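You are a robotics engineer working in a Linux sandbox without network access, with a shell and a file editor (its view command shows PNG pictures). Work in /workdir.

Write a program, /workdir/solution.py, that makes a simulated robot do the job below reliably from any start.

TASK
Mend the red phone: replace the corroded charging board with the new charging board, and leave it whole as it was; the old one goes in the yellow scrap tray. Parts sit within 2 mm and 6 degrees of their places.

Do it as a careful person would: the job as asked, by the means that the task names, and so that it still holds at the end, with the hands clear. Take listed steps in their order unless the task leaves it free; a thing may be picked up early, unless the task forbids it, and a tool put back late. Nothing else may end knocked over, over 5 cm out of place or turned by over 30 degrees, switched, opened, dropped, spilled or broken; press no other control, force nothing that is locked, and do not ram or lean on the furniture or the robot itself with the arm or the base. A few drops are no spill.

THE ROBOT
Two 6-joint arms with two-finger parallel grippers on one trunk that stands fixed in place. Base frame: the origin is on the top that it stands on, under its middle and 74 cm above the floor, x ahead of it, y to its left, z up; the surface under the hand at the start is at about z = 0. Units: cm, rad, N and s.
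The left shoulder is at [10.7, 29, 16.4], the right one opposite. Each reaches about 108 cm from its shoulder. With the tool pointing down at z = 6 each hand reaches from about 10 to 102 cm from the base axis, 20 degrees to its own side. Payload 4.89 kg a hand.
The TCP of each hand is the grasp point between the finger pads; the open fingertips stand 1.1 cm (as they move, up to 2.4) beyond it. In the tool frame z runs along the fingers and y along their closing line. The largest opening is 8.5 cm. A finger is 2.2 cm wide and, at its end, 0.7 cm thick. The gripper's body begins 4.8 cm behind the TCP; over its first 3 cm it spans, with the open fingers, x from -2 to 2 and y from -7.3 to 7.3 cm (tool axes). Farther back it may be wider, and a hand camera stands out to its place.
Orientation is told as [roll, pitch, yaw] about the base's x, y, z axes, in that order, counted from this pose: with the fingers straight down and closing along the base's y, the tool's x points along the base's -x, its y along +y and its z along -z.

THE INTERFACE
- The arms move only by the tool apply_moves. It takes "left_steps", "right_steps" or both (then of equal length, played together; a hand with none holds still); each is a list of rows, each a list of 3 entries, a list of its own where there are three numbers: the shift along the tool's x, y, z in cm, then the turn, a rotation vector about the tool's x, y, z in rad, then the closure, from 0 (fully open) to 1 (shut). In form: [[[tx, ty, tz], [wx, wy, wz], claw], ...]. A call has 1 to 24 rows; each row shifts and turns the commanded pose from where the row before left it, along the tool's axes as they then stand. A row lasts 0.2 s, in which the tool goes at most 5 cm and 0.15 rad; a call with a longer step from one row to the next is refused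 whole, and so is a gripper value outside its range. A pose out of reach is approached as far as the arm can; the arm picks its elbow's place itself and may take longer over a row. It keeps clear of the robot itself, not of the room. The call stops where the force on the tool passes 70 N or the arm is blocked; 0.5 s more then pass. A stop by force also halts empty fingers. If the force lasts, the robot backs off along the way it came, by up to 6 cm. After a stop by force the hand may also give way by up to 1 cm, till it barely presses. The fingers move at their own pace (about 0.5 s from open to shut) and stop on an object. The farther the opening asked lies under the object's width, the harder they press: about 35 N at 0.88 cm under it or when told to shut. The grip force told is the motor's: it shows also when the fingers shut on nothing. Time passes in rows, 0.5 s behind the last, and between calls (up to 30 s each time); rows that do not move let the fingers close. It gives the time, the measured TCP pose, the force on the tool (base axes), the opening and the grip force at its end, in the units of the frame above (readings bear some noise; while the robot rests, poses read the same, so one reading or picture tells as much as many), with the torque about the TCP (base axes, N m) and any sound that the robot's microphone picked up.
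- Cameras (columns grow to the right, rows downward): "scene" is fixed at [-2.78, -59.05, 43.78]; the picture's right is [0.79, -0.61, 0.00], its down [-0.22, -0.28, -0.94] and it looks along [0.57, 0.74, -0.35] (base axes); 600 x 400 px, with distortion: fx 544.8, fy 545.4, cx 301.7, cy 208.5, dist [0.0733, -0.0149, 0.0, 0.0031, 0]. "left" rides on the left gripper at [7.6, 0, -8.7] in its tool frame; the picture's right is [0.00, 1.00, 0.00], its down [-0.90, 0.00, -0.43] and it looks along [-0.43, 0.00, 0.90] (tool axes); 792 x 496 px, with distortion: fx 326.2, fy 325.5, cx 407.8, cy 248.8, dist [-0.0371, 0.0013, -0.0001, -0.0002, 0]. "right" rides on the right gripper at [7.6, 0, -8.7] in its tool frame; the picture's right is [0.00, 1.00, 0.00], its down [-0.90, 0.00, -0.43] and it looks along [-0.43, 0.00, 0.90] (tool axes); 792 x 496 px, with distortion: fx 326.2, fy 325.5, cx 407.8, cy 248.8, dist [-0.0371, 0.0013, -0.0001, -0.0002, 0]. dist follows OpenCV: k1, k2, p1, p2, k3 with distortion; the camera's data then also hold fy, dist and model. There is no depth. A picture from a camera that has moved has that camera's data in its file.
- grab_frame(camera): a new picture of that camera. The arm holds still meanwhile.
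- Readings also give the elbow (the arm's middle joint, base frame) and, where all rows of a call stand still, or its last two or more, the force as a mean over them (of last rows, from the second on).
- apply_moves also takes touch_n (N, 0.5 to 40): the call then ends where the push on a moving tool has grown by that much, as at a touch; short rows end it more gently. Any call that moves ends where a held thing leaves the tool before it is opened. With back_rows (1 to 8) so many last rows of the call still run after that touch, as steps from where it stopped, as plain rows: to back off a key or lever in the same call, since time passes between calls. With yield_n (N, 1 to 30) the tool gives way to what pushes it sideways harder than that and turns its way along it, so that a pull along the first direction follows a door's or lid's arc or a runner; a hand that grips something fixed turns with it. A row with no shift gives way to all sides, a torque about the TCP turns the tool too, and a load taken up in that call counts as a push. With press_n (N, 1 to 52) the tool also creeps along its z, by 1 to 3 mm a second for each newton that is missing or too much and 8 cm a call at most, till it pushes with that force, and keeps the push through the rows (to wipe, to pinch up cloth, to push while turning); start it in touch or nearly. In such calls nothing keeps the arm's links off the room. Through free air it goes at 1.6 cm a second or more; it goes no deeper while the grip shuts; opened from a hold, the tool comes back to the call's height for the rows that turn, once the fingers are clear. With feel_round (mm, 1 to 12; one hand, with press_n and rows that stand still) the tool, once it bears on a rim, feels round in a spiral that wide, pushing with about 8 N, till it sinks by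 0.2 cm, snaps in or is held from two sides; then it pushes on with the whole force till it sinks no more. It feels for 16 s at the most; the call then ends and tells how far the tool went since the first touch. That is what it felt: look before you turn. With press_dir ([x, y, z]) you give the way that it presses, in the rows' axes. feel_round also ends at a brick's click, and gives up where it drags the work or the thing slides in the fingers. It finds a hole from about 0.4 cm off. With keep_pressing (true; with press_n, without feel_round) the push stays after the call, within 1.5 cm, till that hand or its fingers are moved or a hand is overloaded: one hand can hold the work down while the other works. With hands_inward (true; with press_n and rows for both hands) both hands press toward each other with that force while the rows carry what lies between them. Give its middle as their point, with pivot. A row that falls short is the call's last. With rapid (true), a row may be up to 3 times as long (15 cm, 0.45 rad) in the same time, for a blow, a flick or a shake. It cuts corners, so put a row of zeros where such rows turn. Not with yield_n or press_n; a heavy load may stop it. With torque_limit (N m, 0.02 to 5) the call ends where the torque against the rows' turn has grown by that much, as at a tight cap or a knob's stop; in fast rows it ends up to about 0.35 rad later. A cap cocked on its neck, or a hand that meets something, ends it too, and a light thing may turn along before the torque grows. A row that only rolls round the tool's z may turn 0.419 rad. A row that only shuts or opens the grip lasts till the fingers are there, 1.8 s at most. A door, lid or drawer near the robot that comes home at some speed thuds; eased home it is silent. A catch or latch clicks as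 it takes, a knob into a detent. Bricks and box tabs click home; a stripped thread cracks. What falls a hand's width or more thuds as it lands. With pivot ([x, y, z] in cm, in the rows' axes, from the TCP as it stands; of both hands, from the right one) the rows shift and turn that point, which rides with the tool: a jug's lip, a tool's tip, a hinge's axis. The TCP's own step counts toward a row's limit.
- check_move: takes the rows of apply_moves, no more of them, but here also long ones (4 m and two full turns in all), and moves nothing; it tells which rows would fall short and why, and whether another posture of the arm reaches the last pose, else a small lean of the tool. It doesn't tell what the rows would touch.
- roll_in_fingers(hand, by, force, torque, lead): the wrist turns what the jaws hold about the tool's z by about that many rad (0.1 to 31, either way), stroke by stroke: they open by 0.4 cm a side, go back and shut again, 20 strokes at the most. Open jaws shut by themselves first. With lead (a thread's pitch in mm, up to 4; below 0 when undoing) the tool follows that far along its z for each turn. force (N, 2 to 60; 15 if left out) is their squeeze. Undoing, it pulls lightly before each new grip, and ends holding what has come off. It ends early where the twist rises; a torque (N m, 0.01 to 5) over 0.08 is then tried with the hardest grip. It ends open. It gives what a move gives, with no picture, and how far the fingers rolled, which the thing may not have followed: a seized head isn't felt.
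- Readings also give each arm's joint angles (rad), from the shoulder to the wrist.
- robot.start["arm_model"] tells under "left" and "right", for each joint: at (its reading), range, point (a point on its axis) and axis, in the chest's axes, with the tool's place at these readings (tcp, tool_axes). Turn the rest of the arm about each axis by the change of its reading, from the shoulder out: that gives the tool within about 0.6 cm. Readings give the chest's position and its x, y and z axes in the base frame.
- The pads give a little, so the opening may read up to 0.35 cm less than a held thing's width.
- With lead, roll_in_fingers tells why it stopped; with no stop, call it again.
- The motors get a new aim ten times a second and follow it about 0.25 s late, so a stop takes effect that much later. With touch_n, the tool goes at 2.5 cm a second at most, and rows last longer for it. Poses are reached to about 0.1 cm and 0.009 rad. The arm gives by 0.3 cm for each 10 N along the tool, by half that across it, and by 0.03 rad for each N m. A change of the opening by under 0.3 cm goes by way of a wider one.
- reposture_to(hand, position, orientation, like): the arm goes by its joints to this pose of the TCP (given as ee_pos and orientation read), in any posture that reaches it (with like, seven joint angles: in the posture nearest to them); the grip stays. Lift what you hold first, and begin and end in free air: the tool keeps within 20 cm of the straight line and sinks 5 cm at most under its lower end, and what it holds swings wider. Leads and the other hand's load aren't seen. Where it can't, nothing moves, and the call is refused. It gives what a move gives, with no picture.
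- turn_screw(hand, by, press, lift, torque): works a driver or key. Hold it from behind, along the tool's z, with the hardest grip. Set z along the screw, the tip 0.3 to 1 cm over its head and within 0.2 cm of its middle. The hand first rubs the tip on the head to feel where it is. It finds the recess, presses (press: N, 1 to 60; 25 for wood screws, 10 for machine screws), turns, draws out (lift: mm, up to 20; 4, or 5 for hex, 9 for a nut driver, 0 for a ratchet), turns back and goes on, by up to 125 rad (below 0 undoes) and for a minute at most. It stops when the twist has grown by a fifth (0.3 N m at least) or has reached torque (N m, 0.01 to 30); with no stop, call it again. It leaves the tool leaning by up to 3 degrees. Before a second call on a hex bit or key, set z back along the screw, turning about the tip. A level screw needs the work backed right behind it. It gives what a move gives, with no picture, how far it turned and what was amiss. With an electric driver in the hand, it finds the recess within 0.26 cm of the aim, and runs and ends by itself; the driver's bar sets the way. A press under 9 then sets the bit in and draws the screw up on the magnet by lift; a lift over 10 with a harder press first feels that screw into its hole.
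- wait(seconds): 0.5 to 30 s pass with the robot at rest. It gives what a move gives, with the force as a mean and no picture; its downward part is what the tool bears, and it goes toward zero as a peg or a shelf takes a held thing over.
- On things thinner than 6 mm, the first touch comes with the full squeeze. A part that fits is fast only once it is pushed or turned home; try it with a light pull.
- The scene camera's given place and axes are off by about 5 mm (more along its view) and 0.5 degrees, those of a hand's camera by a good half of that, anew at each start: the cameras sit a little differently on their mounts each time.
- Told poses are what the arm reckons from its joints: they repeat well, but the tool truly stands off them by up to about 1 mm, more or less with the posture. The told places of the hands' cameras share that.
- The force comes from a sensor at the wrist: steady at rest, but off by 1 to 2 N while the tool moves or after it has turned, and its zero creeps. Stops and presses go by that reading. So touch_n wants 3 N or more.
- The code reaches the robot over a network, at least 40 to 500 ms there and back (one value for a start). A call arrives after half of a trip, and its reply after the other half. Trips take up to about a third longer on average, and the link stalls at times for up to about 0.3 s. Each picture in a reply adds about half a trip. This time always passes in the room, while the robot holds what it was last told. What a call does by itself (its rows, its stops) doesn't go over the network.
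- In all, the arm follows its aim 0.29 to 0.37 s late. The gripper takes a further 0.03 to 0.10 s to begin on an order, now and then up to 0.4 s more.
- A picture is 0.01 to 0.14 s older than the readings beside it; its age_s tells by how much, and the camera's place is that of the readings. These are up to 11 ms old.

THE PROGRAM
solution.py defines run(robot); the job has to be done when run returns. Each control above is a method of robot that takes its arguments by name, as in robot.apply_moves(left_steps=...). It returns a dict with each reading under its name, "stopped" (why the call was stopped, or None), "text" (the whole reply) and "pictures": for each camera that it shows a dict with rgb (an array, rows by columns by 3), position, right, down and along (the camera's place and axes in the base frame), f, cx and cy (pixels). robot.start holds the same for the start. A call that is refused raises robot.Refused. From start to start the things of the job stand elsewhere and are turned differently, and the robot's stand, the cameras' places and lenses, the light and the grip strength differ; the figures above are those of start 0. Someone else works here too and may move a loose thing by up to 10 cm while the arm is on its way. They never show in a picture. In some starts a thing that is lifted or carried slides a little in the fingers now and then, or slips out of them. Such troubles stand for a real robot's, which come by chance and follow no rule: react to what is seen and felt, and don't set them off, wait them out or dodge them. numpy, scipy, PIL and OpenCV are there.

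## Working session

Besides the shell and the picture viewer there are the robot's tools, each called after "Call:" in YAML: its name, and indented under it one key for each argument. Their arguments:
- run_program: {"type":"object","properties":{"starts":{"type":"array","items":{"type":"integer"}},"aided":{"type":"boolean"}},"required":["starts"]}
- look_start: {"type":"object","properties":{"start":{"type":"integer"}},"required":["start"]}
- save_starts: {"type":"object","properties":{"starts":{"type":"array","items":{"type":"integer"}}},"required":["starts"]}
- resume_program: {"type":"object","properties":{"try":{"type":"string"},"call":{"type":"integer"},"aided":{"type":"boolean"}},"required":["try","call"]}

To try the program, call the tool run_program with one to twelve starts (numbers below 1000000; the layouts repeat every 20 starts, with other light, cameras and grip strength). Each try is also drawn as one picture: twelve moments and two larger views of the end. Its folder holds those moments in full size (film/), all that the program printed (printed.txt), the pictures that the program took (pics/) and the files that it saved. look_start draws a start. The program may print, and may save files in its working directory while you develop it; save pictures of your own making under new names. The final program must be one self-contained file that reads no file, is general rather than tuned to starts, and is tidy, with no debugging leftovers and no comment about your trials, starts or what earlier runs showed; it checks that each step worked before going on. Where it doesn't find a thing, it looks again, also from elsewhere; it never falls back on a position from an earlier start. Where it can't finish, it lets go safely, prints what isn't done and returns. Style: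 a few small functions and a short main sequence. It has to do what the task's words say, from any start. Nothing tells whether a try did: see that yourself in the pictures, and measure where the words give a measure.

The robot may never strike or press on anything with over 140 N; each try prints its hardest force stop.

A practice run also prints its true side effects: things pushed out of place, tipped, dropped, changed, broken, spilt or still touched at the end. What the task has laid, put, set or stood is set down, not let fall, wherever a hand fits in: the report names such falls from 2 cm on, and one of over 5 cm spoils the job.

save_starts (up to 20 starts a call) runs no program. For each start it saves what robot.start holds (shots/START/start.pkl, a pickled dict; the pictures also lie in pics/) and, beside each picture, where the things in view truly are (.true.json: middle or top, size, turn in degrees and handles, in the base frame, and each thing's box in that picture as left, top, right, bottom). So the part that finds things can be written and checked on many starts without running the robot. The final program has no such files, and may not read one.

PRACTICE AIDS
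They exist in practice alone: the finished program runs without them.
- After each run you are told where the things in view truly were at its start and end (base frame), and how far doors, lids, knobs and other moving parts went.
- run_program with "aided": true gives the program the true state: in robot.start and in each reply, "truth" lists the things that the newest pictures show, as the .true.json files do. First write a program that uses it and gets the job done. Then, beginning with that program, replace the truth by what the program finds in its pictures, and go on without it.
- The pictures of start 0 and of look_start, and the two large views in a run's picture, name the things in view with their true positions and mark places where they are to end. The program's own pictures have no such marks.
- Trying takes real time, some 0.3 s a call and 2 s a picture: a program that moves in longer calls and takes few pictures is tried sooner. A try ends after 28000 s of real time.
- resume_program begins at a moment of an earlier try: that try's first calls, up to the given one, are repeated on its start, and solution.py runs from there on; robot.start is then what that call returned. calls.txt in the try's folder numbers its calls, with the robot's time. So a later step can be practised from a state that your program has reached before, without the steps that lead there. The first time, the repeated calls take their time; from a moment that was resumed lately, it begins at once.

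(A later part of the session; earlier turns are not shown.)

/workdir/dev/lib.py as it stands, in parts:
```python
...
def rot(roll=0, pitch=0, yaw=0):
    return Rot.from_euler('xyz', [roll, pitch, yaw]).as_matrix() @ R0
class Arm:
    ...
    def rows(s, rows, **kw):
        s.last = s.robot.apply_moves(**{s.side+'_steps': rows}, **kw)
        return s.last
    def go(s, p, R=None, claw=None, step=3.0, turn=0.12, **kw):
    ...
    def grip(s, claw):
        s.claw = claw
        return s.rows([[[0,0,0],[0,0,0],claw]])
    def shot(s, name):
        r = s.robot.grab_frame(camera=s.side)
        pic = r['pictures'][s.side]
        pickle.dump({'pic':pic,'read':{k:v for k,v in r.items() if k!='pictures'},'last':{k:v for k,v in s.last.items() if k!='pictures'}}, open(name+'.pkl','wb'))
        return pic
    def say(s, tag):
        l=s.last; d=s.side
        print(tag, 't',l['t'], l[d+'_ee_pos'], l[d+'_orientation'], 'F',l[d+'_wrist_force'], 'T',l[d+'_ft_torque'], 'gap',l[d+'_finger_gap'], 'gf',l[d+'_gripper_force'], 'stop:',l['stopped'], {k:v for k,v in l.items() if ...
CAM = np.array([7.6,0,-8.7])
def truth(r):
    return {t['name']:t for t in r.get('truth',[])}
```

View /workdir/dev/leaf2.png

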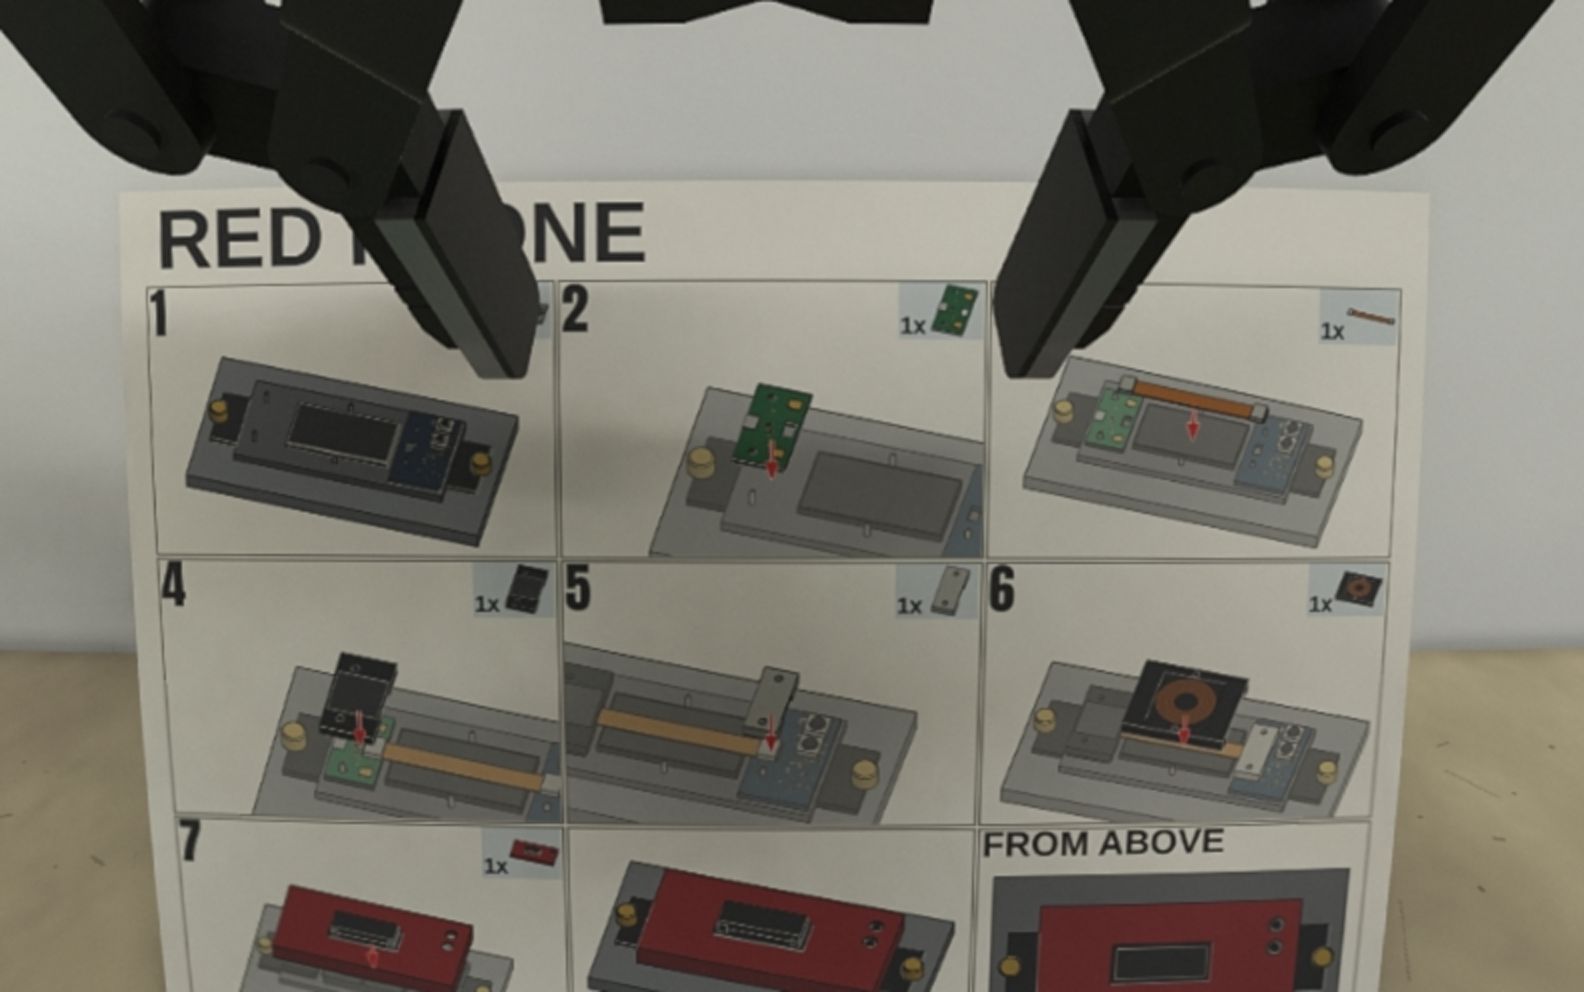

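View /workdir/dev/leaf3.png

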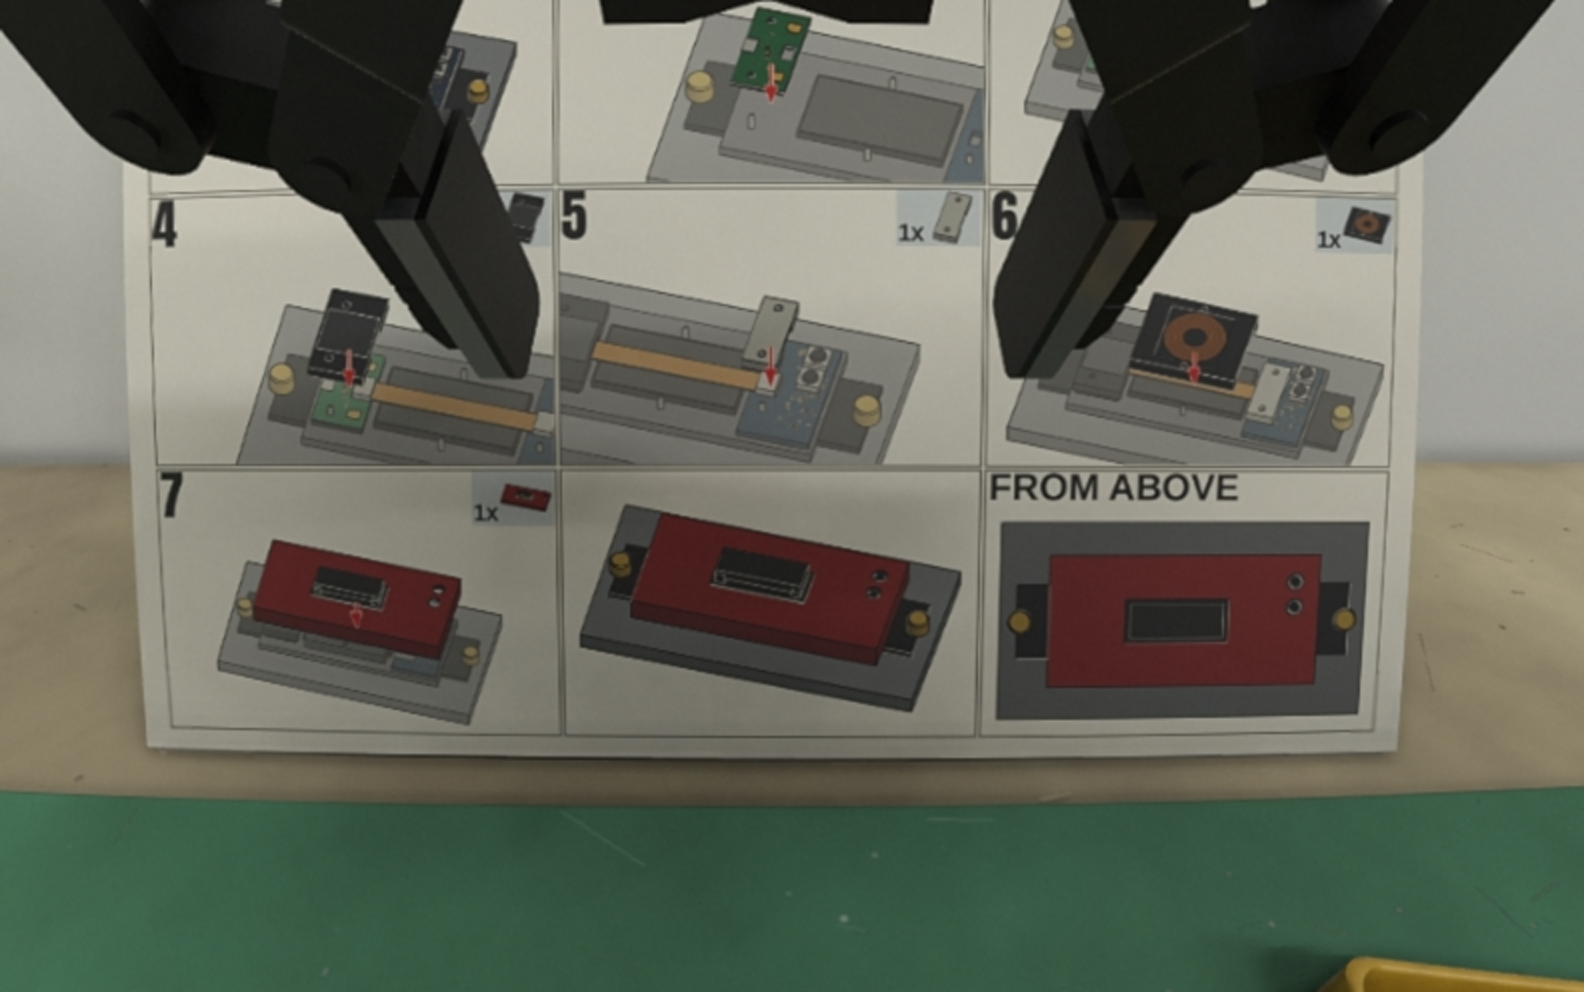

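View /workdir/dev/top1.png

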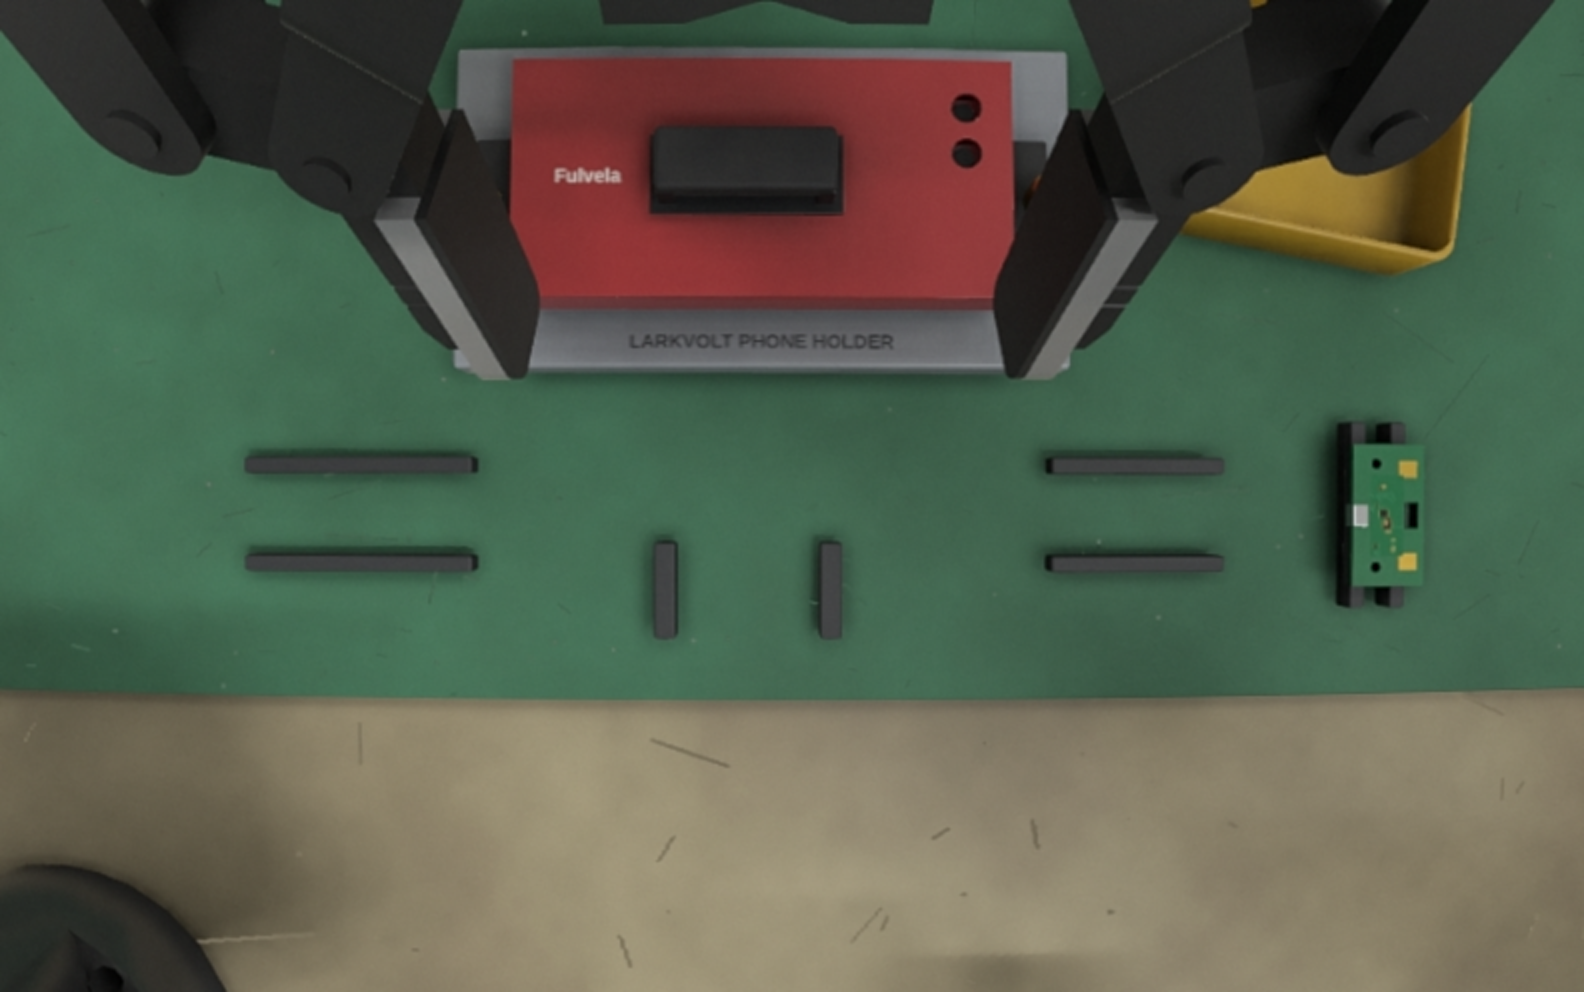

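View /workdir/dev/top2.png

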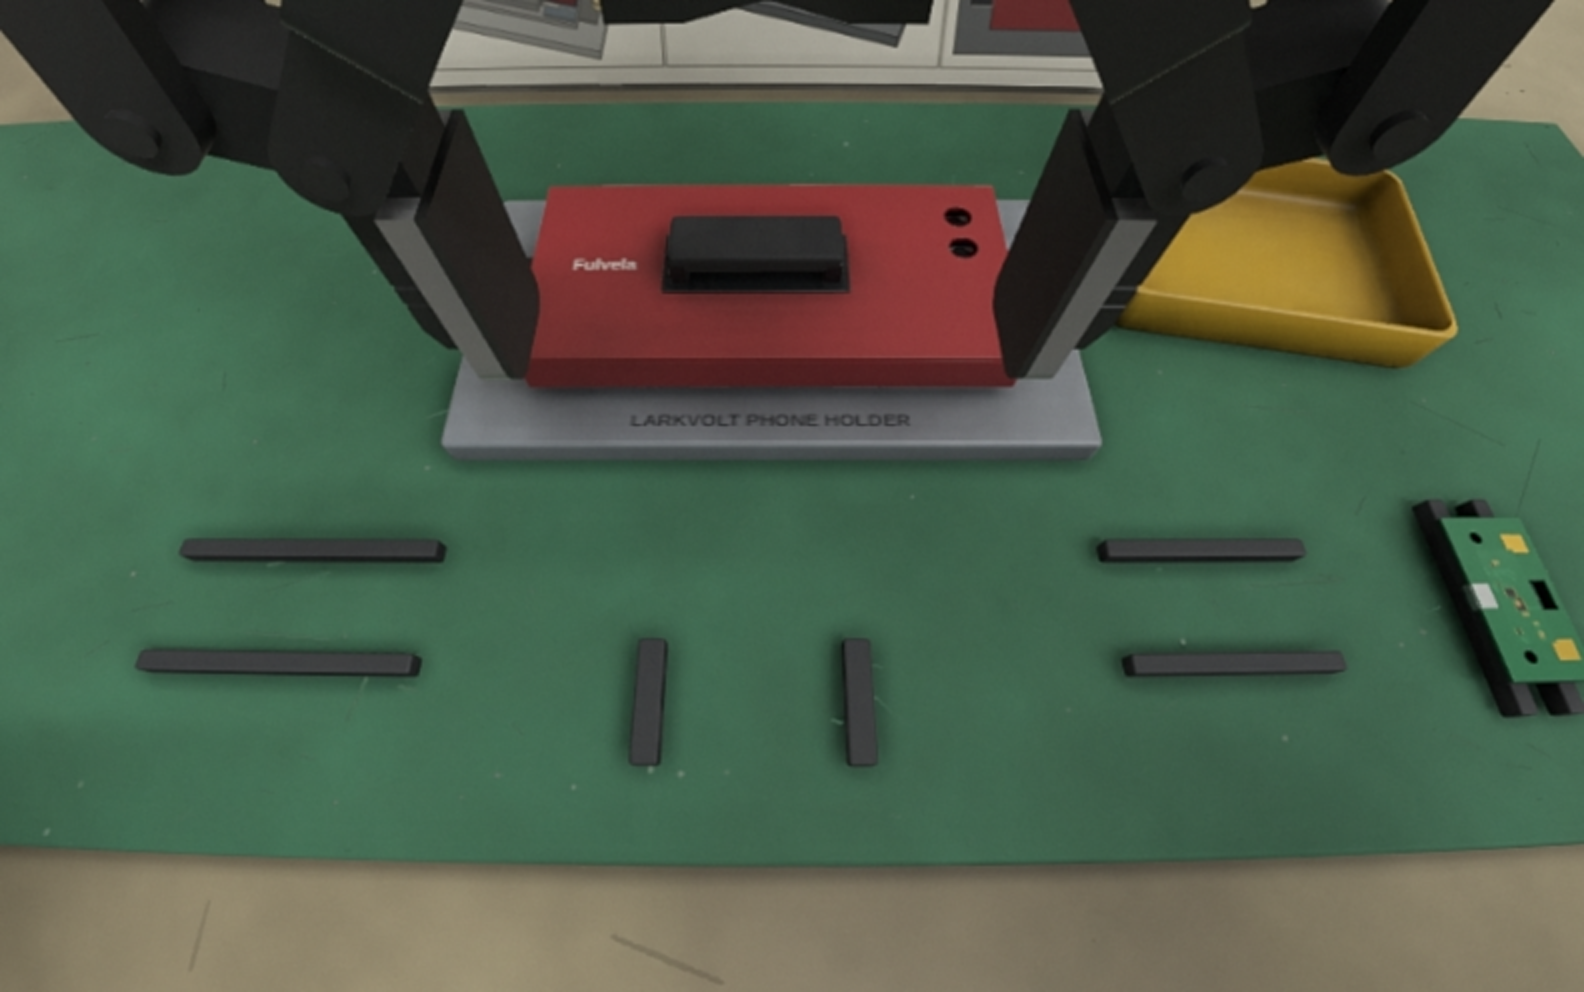

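View /workdir/dev/new1.png

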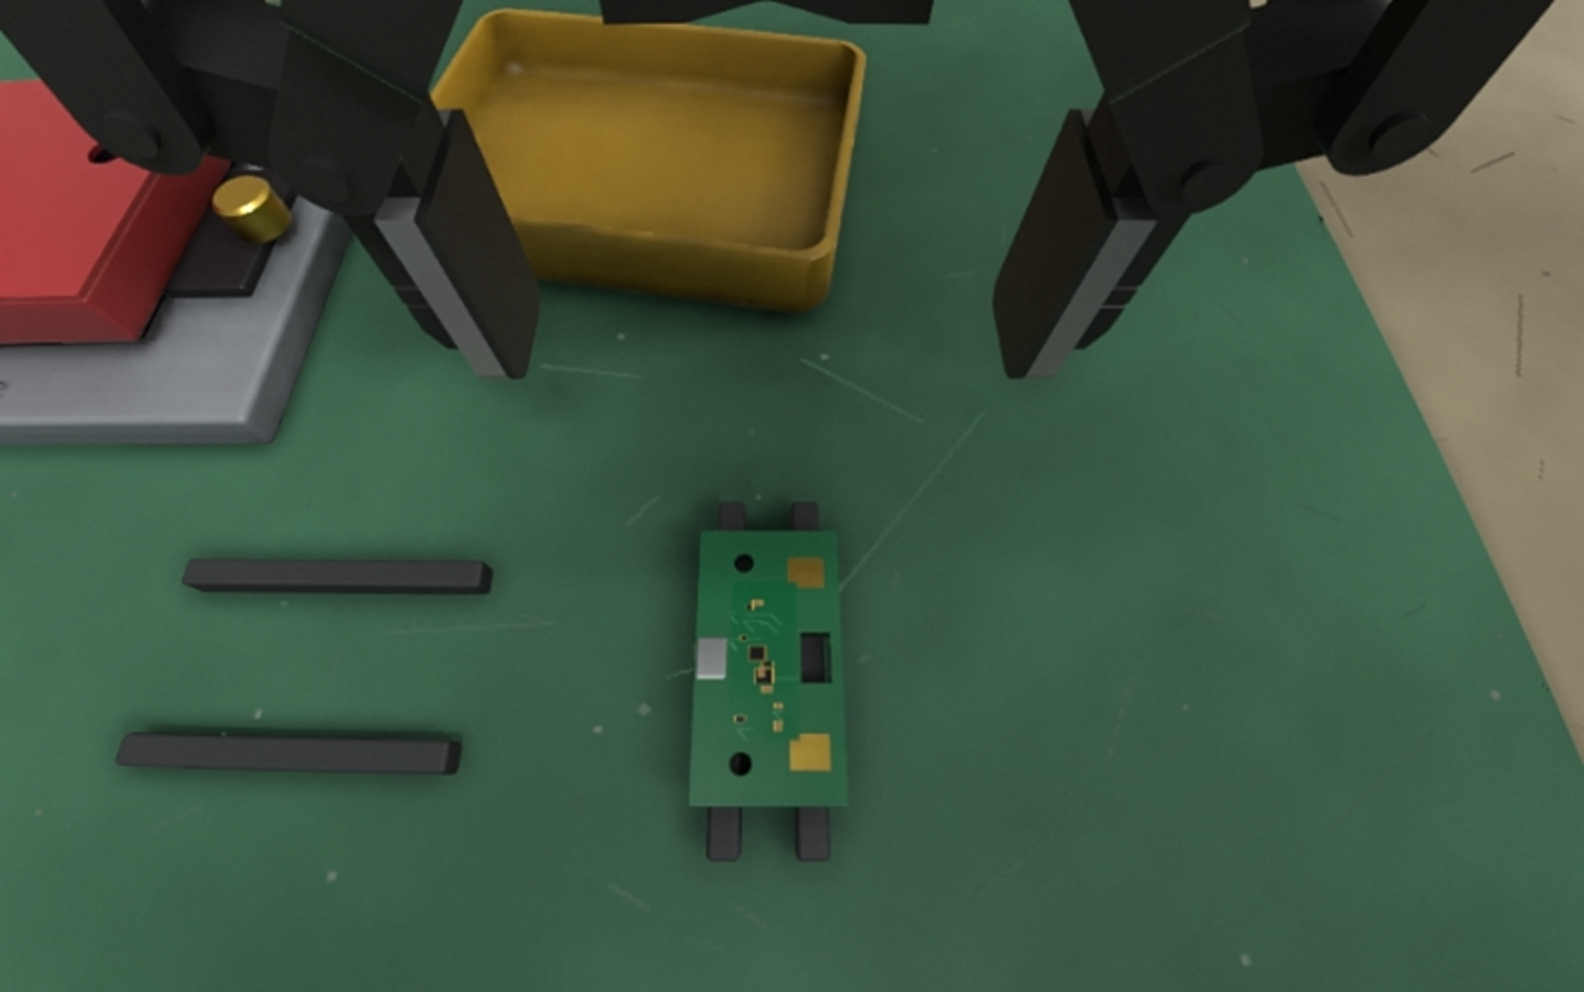

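```bash
cd /workdir; cat > dev/vis.py <<'EOF'
import numpy as np, cv2, pickle, json
def load(f):
    if f.endswith('.pkl'):
        d=pickle.load(open(f,'rb')); return d['pic'] if 'pic' in d else d
    j=json.load(open(f.replace('.png','.json'))); j={k:(np.array(v) if isinstance(v,list) else v) for k,v in j.items()}
    j['rgb']=cv2.imread(f)[:,:,::-1].copy(); return j
def project(pic,P):
    d=np.asarray(P,float)-pic['position']
    z=d@pic['along']; x=d@pic['right']/z; y=d@pic['down']/z
    k1,k2,p1,p2,k3=pic['dist']; r=x*x+y*y; g=1+r*(k1+r*(k2+r*k3))
    u=x*g+2*p1*x*y+p2*(r+2*x*x); v=y*g+p1*(r+2*y*y)+2*p2*x*y
    return np.stack([pic['f']*u+pic['cx'],pic['fy']*v+pic['cy']],-1)
def ray(pic,uv):
    K=np.array([[pic['f'],0,pic['cx']],[0,pic['fy'],pic['cy']],[0,0,1]])
    n=cv2.undistortPoints(np.array(uv,float).reshape(-1,1,2),K,np.array(pic['dist'],float)).reshape(-1,2)
    return n[:,:1]*pic['right']+n[:,1:]*pic['down']+pic['along']
def onz(pic,uv,z):
    d=ray(pic,uv); return pic['position']+d*((z-pic['position'][2])/d[:,2:])
def ortho(pic,c,z,hx,hy,s=60,grid=True,gain=1.0):
    # up = +x, right = -y
    xs=c[0]+hx-(np.arange(int(2*hx*s))+.5)/s; ys=c[1]+hy-(np.arange(int(2*hy*s))+.5)/s
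    X,Y=np.meshgrid(xs,ys,indexing='ij'); uv=project(pic,np.stack([X,Y,np.full_like(X,z)],-1)).astype(np.float32)
    im=cv2.remap(pic['rgb'],uv[...,0],uv[...,1],cv2.INTER_CUBIC)
    if gain!=1: im=(255*(im/255.)**(1/gain)).astype(np.uint8)
    im=np.ascontiguousarray(im[:,:,::-1])
    if grid:
        for i in range(-int(hx),int(hx)+1):
            r=int((hx-i)*s); cv2.line(im,(0,r),(12,r),(0,255,255),1); cv2.putText(im,str(i),(14,r+4),0,.4,(0,255,255))
            for j in range(-int(hy),int(hy)+1):
                q=int((hy-j)*s); cv2.line(im,(q-2,r),(q+2,r),(0,255,255),1); cv2.line(im,(q,r-2),(q,r+2),(0,255,255),1)
        for j in range(-int(hy),int(hy)+1):
            q=int((hy-j)*s); cv2.line(im,(q,0),(q,12),(0,255,255),1); cv2.putText(im,str(j),(q-5,24),0,.4,(0,255,255))
    return im
def big(pic,fx=2,gain=1.0,flip=True,crop=None):
    im=pic['rgb']
    if crop: im=im[crop[1]:crop[3],crop[0]:crop[2]]
    if gain!=1: im=(255*(im/255.)**(1/gain)).astype(np.uint8)
    if flip: im=im[::-1,::-1]
    return cv2.resize(im[:,:,::-1],None,fx=fx,fy=fx,interpolation=cv2.INTER_CUBIC)
EOF
python3 -c "
import sys; sys.path.insert(0,'dev')
from vis import *
a=load('runs/003_start0/top1.pkl'); b=load('runs/003_start0/top2.pkl'); n=load('runs/003_start0/new1.pkl')
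cv2.imwrite('dev/o.png',np.vstack([np.hstack([ortho(p,(38.8,13.5),z,5,9,45,gain=1.6) for p in (a,b)]) for z in (5.4,3.9)]))
cv2.imwrite('dev/o2.png',ortho(a,(28,13.5),1.5,7,26,30))
"
```

```text
(no output)
```

View /workdir/dev/o.png

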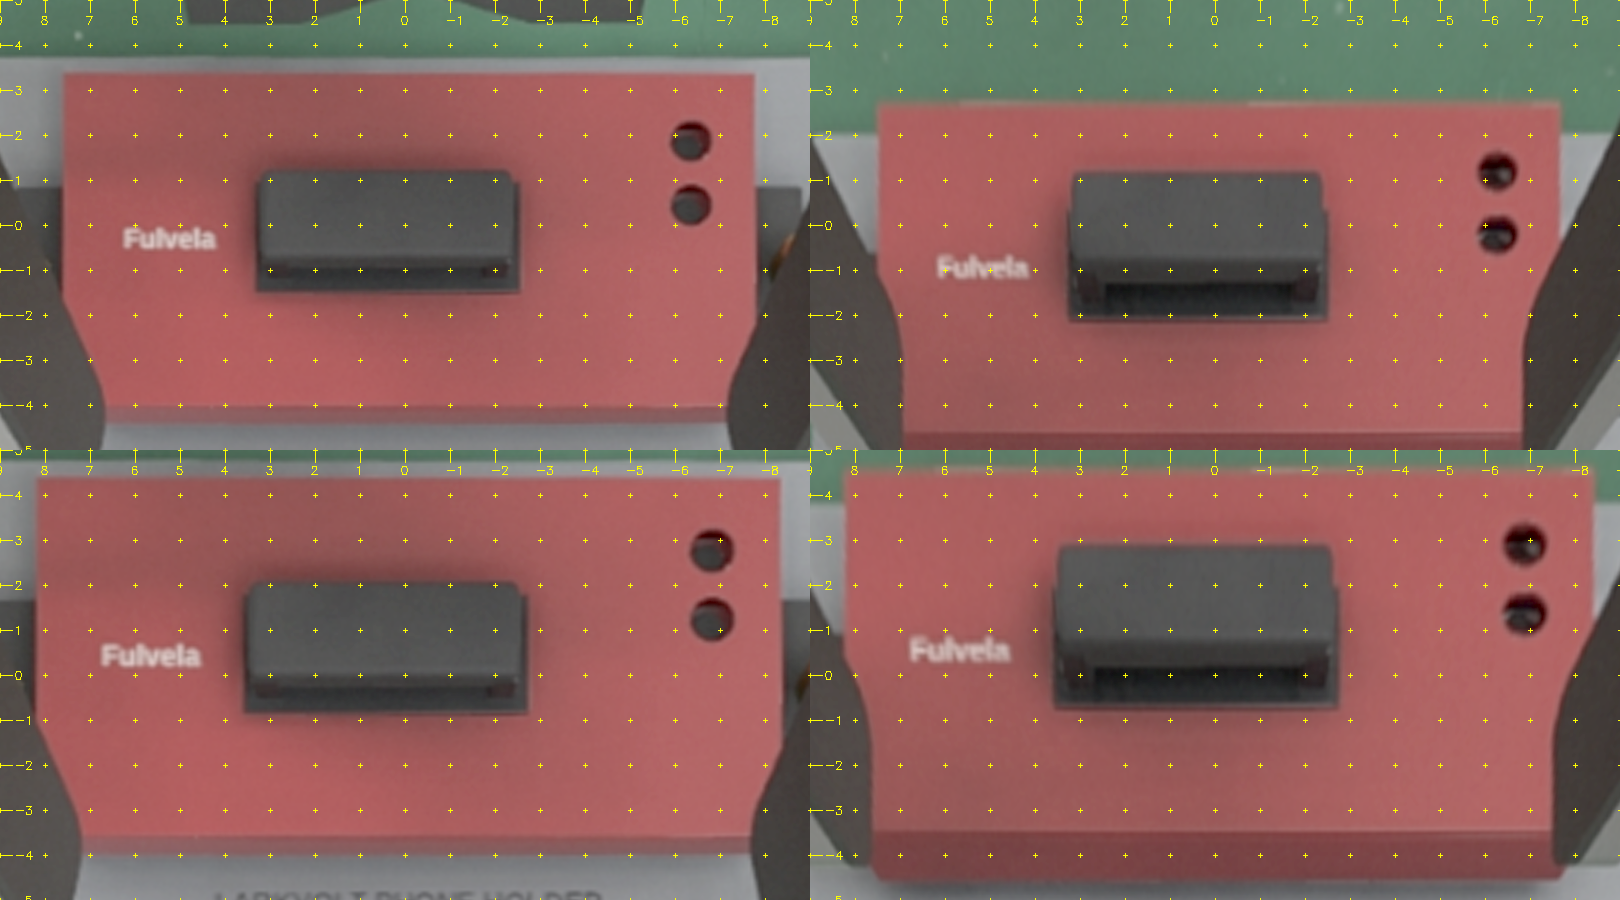

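View /workdir/dev/o2.png

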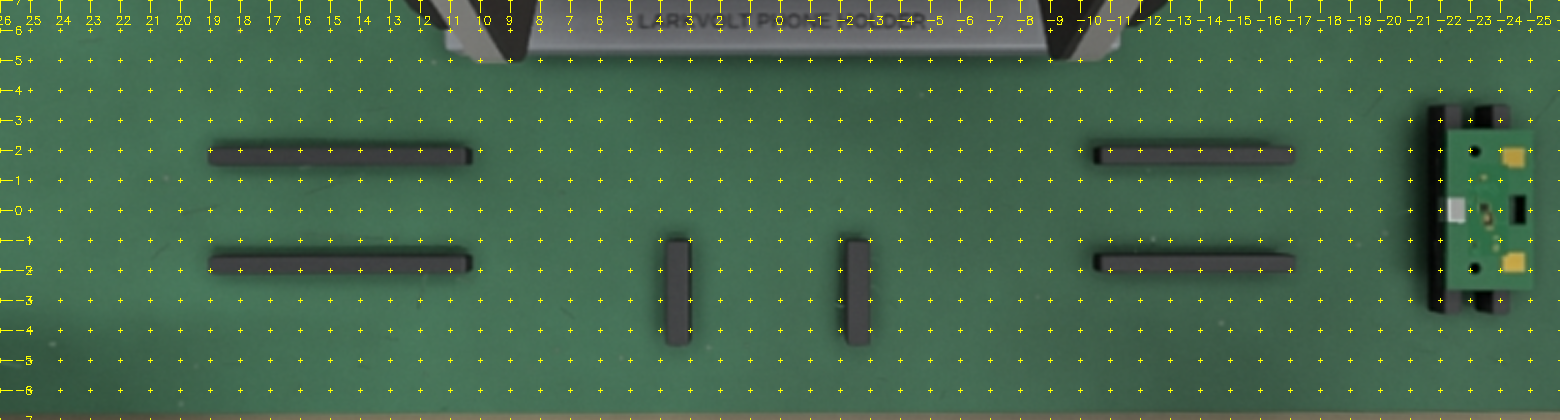

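```bash
cd /workdir; cat > dev/e2.py <<'EOF'
def views(a, c, tag, z=3.3):
    k=0
    for yaw in (np.pi/2, 0, -np.pi/2):
        R=rot(0,0,yaw)
        cam=np.array([c[0],c[1],z+15.5]) - np.array([np.cos(yaw),np.sin(yaw),0])*2.5
        a.go(cam-R@CAM,R); a.shot(f'{tag}{k}'); k+=1
def run(robot):
    T=truth(robot.start); P=np.array(T['red back shell']['centre']); P[2]=0
    a = Arm(robot,'right')
    R=rot(0,0,np.pi/2)
    a.go(P+[0,0.4,16], R)
    for c in (0.1,0.2,0.3,0.4,0.5,0.6,0.7,0.8,0.9,1.0,0.5):
        a.grip(c); a.say(f'claw {c}')
    a.go(P+[0,0.4,9], R); a.shot('pre'); 
    a.go(P+[0,0.4,6.85], R, step=1); a.say('down')
    a.grip(1.0); a.say('grip'); a.shot('gripped')
    for i in range(10):
        r=a.rows([[[0,0,-0.1],[0,0,0],1.0]]); a.say('lift')
    print(r['text'])
    a.go(P+[0,0.4,14], R); a.say('up'); a.shot('lifted')
    a.go(P+[2,22,14], R); a.say('over')
    a.go(P+[2,22,6.5], R); a.say('low')
    r=a.go(P+[2,22,4.5], R, step=0.1, touch_n=4); a.say('touch'); print(r['text'])
    a.grip(0.5); a.go(P+[2,22,14], R)
    a.grip(0.0)
    views(a,P,'in')
    print(robot.grab_frame(camera='right')['truth'])
EOF
cat dev/lib.py dev/e2.py > solution.py
```

```text
(no output)
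```

Call:
run_program:
  starts: [0]
  aided: true

```text
start 0: the program ran to its end; ended at 55 s after 42 calls; force stops 0; side effects: none; picture: runs/004_start0/film.png
truly, at the start (base frame, cm): new charging board middle [27.8, -9.5, 1.7], turned -90.0 degrees; red back shell middle [38.8, 13.5, 3.9], turned -90.0 degrees; fix scrap top [42.2, -5.8, 1.2], turned 80.0 degrees; phone repair leaflet middle [64.2, 11.9, 13.3], turned -90.0 degrees; yellow scrap tray middle [42.2, -5.8, 1.9], turned 80.0 degrees; clamped phone middle [38.8, 13.5, 2.3], turned -90.0 degrees
truly, at the end (base frame, cm): new charging board middle [27.8, -9.5, 1.7], turned -90.0 degrees; brown flex strip middle [38.8, 13.8, 3.3], turned -90.0 degrees; black speaker module middle [38.8, 19.5, 3.6], turned -90.0 degrees; silver connector cover middle [38.8, 8.8, 3.6], turned -90.0 degrees; grey charging coil middle [38.8, 13.9, 3.3], turned -90.0 degrees; red back shell middle [40.7, 35.1, 2.3], turned -90.0 degrees; fix scrap top [42.2, -5.8, 1.2], turned 80.0 degrees; clamped phone middle [38.8, 13.5, 2.3], turned -90.0 degrees; green repair board middle [36.8, 13.5, 0.8], turned -90.0 degrees; yellow scrap tray middle [42.2, -5.8, 1.9], turned 80.0 degrees; phone repair leaflet middle [64.2, 11.9, 13.3], turned -90.0 degrees
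ol changed by as much as was asked; the commanded pose now lies on the row's line, as far along as the tool got {}
t: 40.8
left_ee_pos: [53.93, 45.26, 34.8]
left_orientation: [0.0, -0.002, 0.0]
left_wrist_force: [-0.3, 0.1, 0.1]
left_ft_torque: [-0.01, -0.04, 0.0]
left_finger_gap: 8.53
left_gripper_force: 0.2
left_joint angles: [-0.351, -0.073, 0.0, 1.639, 1.567, 1.571, -0.351]
left_elbow: [3.28, 40.29, 58.81]
right_ee_pos: [40.8, 35.53, 5.13]
right_orientation: [0.003, -0.002, 1.567]
right_wrist_force: [-0.2, 0.4, 0.5]
right_ft_torque: [-0.04, -0.02, 0.0]
right_finger_gap: 2.0
right_gripper_force: 34.8
right_joint angles: [0.99, 1.007, 0.0, 0.815, 1.82, 1.567, -0.578]
right_elbow: [25.12, -11.59, 39.1]
right joints allow a turn about the tool's z of: [3.491, -2.443]
chest position: [0.0, 0.01, 16.39]
chest axes: [[1.0, 0.0, 0.0], [0.0, 1.0, 0.0], [0.0, 0.0, 1.0]]
stopped in row 17 (right hand): the force on the tool changed by as much as was asked; the commanded pose now lies on the row's line, as far along as the tool got
[{'name': 'new charging board', 'centre': [27.8, -9.5, 1.7], 'size': [2.8, 5.2, 0.4], 'yaw': -90.0, 'tilt': 0, 'foot_top_z': [1.5, 1.9]}, {'name': 'brown flex strip', 'centre': [38.8, 13.8, 3.3], 'size': [11.0, 1.3, 0.7], 'yaw': -90.0, 'tilt': 0, 'foot_top_z': [2.9, 3.7]}, {'name': 'black speaker module', 'centre': [38.8, 19.5, 3.6], 'size': [3.1, 5.6, 0.7], 'yaw': -90.0, 'tilt': 0, 'foot_top_z': [3.2, 3.9]}, {'name': 'silver connector cover', 'centre': [38.8, 8.8, 3.6], 'size': [1.8, 4.4, 0.7], 'yaw': -90.0, 'tilt': 0, 'foot_top_z': [3.2, 3.9]}, {'name': 'grey charging coil', 'centre': [38.8, 13.9, 3.3], 'size': [7.0, 5.7, 1.0], 'yaw': -90.0, 'tilt': 0, 'foot_top_z': [2.8, 3.8]}, {'name': 'red back shell', 'centre': [40.7, 35.1, 2.3], 'size': [16.2,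 7.8, 2.9], 'yaw': -90.0, 'tilt': 0, 'foot_top_z': [0.8, 3.7]}, {'name': 'fix scrap', 'top': [42.2, -5.8, 1.2], 'size': [11.4, 8.4], 'yaw': 80.0}, {'name': 'clamped phone', 'centre': [38.8, 13.5, 2.3], 'size': [22.0, 11.6, 3.0], 'yaw': -90.0, 'tilt': 0, 'foot_top_z': [0.8, 3.8]}, {'name': 'green repair board', 'centre': [36.8, 13.5, 0.8], 'size': [80.0, 32.0, 1.5], 'yaw': -90.0, 'tilt': 0, 'foot_top_z': [0.0, 1.5]}, {'name': 'yellow scrap tray', 'centre': [42.2, -5.8, 1.9], 'size': [12.0, 9.0, 2.2], 'yaw': 80.0, 'tilt': 0, 'foot_top_z': [0.8, 3.0]}, {'name': 'phone repair leaflet', 'centre': [64.2, 11.9, 13.3], 'size': [42.0, 19.3, 26.5], 'yaw': -90.0, 'tilt': 0, 'foot_top_z': [0.0, 26.5]}]
```

```bash
cd /workdir; grep -E '^(claw|down|grip|lift|up|over|low|touch)' runs/004_start0/printed.txt | cut -c1-220; grep -iE 'sound|click|hear' runs/004_start0/printed.txt; python3 -c "
import sys; sys.path.insert(0,'dev')
from vis import *
r='runs/004_start0/'
cv2.imwrite('dev/o.png',np.vstack([big(load(r+f'in{k}.pkl'),2,1.4) for k in (1,0)]))
cv2.imwrite('dev/o2.png',np.vstack([ortho(load(r+f'in{k}.pkl'),(38.8,13.5),3.8,4.5,10,70,gain=1.6) for k in range(3)]))
"; tail -30 runs/004_start0/calls.txt
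```

```text
claw 0.1 t 4.7 [38.8, 13.84, 15.94] [0.001, 0.002, 1.567] F [-3.3, 1.9, 6.0] T [-0.27, -0.42, -0.02] gap 7.71 gf 0.0 stop: None {}
claw 0.2 t 5.9 [38.8, 13.84, 15.94] [0.001, 0.002, 1.567] F [-3.4, 1.9, 5.9] T [-0.27, -0.43, -0.03] gap 6.79 gf 0.1 stop: None {}
claw 0.3 t 7.1 [38.8, 13.84, 15.94] [0.001, 0.002, 1.567] F [-3.4, 1.9, 5.7] T [-0.27, -0.44, -0.02] gap 6.0 gf 0.0 stop: None {}
claw 0.4 t 8.3 [38.8, 13.84, 15.94] [0.001, 0.002, 1.567] F [-3.5, 2.0, 5.6] T [-0.29, -0.47, -0.02] gap 5.13 gf 0.1 stop: None {}
claw 0.5 t 9.5 [38.8, 13.84, 15.94] [0.001, 0.002, 1.567] F [-3.3, 1.8, 5.7] T [-0.25, -0.42, -0.02] gap 4.21 gf 0.1 stop: None {}
claw 0.6 t 10.7 [38.8, 13.84, 15.94] [0.001, 0.002, 1.567] F [-3.4, 1.9, 6.0] T [-0.26, -0.43, -0.02] gap 3.39 gf 0.1 stop: None {}
claw 0.7 t 11.9 [38.8, 13.84, 15.94] [0.001, 0.002, 1.567] F [-3.6, 2.0, 6.4] T [-0.29, -0.46, -0.02] gap 2.52 gf 0.0 stop: None {}
claw 0.8 t 13.1 [38.8, 13.84, 15.94] [0.001, 0.002, 1.567] F [-3.7, 2.3, 6.1] T [-0.33, -0.48, -0.02] gap 1.71 gf 0.1 stop: None {}
claw 0.9 t 14.2 [38.8, 13.84, 15.94] [0.001, 0.002, 1.567] F [-3.5, 2.0, 6.8] T [-0.3, -0.45, -0.02] gap 0.84 gf 0.0 stop: None {}
claw 1.0 t 15.4 [38.8, 13.84, 15.94] [0.001, 0.002, 1.567] F [-3.6, 2.0, 6.3] T [-0.28, -0.47, -0.03] gap 0.0 gf 25.5 stop: None {}
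claw 0.5 t 16.8 [38.8, 13.84, 15.94] [0.001, 0.002, 1.567] F [-3.2, 1.9, 6.0] T [-0.29, -0.4, -0.02] gap 4.29 gf 0.0 stop: None {}
down t 19.9 [38.83, 13.86, 6.79] [0.0, -0.002, 1.567] F [-4.0, 1.3, 6.5] T [-0.21, -0.51, -0.01] gap 4.29 gf 0.2 stop: None {}
grip t 21.2 [38.83, 13.87, 6.79] [0.0, -0.002, 1.567] F [-3.3, 2.0, 6.5] T [-0.3, -0.42, -0.02] gap 2.0 gf 35.1 stop: None {'heard': 'pop'}
lift t 22.5 [38.81, 13.86, 6.83] [0.0, -0.002, 1.567] F [-4.3, 2.4, 5.8] T [-0.36, -0.59, -0.01] gap 2.0 gf 34.8 stop: None {'heard': 'snap'}
lift t 23.5 [38.81, 13.86, 6.83] [0.0, -0.002, 1.567] F [-3.9, 3.0, 1.9] T [-0.36, -0.59, -0.02] gap 2.0 gf 35.0 stop: None {}
lift t 24.5 [38.83, 13.88, 7.17] [0.0, -0.002, 1.567] F [-3.0, 1.8, 5.2] T [-0.26, -0.37, -0.04] gap 2.0 gf 34.8 stop: None {'heard': 'pop'}
lift t 25.5 [38.82, 13.87, 7.22] [0.0, -0.002, 1.567] F [-3.7, 1.7, 5.3] T [-0.25, -0.47, -0.03] gap 2.0 gf 34.4 stop: None {}
lift t 26.4 [38.83, 13.86, 7.29] [0.0, -0.002, 1.567] F [-3.8, 1.5, 5.5] T [-0.23, -0.49, -0.04] gap 2.0 gf 34.4 stop: None {}
lift t 27.4 [38.82, 13.87, 7.38] [0.0, -0.002, 1.567] F [-3.4, 1.7, 5.8] T [-0.26, -0.43, -0.03] gap 2.0 gf 34.6 stop: None {}
lift t 28.4 [38.82, 13.87, 7.46] [0.0, -0.002, 1.567] F [-3.6, 1.8, 5.3] T [-0.26, -0.46, -0.02] gap 2.0 gf 35.1 stop: None {}
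lift t 29.4 [38.83, 13.86, 7.62] [0.0, -0.002, 1.567] F [-3.3, 2.1, 6.1] T [-0.31, -0.43, -0.03] gap 2.0 gf 34.9 stop: None {}
lift t 30.4 [38.82, 13.88, 7.7] [0.0, -0.002, 1.567] F [-3.2, 2.3, 5.9] T [-0.34, -0.39, -0.03] gap 2.0 gf 34.3 stop: None {}
lift t 31.4 [38.82, 13.88, 7.81] [0.0, -0.002, 1.567] F [-3.6, 2.3, 5.9] T [-0.34, -0.46, -0.03] gap 2.0 gf 34.5 stop: None {}
up t 32.8 [38.72, 13.91, 13.99] [0.004, 0.004, 1.574] F [-3.3, 2.3, 5.9] T [-0.33, -0.43, -0.04] gap 2.0 gf 34.6 stop: None {}
over t 35.4 [40.95, 35.56, 14.05] [-0.002, 0.002, 1.574] F [-3.2, 2.1, 5.9] T [-0.3, -0.42, -0.03] gap 2.0 gf 34.4 stop: None {}
low t 36.8 [40.78, 35.53, 6.45] [-0.007, -0.003, 1.567] F [-3.6, 2.0, 4.9] T [-0.29, -0.47, -0.02] gap 2.0 gf 34.7 stop: None {}
touch t 40.8 [40.8, 35.53, 5.13] [0.003, -0.002, 1.567] F [-0.2, 0.4, 0.5] T [-0.04, -0.02, 0.0] gap 2.0 gf 34.8 stop: stopped in row 17 (right hand): the force on the tool changed by as much as was asked; the commanded 
grip t 21.2 [38.83, 13.87, 6.79] [0.0, -0.002, 1.567] F [-3.3, 2.0, 6.5] T [-0.3, -0.42, -0.02] gap 2.0 gf 35.1 stop: None {'heard': 'pop'}
lift t 22.5 [38.81, 13.86, 6.83] [0.0, -0.002, 1.567] F [-4.3, 2.4, 5.8] T [-0.36, -0.59, -0.01] gap 2.0 gf 34.8 stop: None {'heard': 'snap'}
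lift t 24.5 [38.83, 13.88, 7.17] [0.0, -0.002, 1.567] F [-3.0, 1.8, 5.2] T [-0.26, -0.37, -0.04] gap 2.0 gf 34.8 stop: None {'heard': 'pop'}
13 18.2 s apply_moves
14 18.4 s grab_frame
15 19.9 s apply_moves
16 21.2 s apply_moves
17 21.4 s grab_frame
18 22.5 s apply_moves
19 23.5 s apply_moves
20 24.5 s apply_moves
21 25.5 s apply_moves
22 26.4 s apply_moves
23 27.4 s apply_moves
24 28.4 s apply_moves
25 29.4 s apply_moves
26 30.4 s apply_moves
27 31.4 s apply_moves
28 32.8 s apply_moves
29 32.9 s grab_frame
30 35.4 s apply_moves
31 36.8 s apply_moves
32 40.8 s apply_moves
33 42.0 s apply_moves
34 43.4 s apply_moves
35 44.8 s apply_moves
36 46.7 s apply_moves
37 46.9 s grab_frame
38 50.6 s apply_moves
39 50.8 s grab_frame
40 54.4 s apply_moves
41 54.6 s grab_frame
42 54.9 s grab_frame
```

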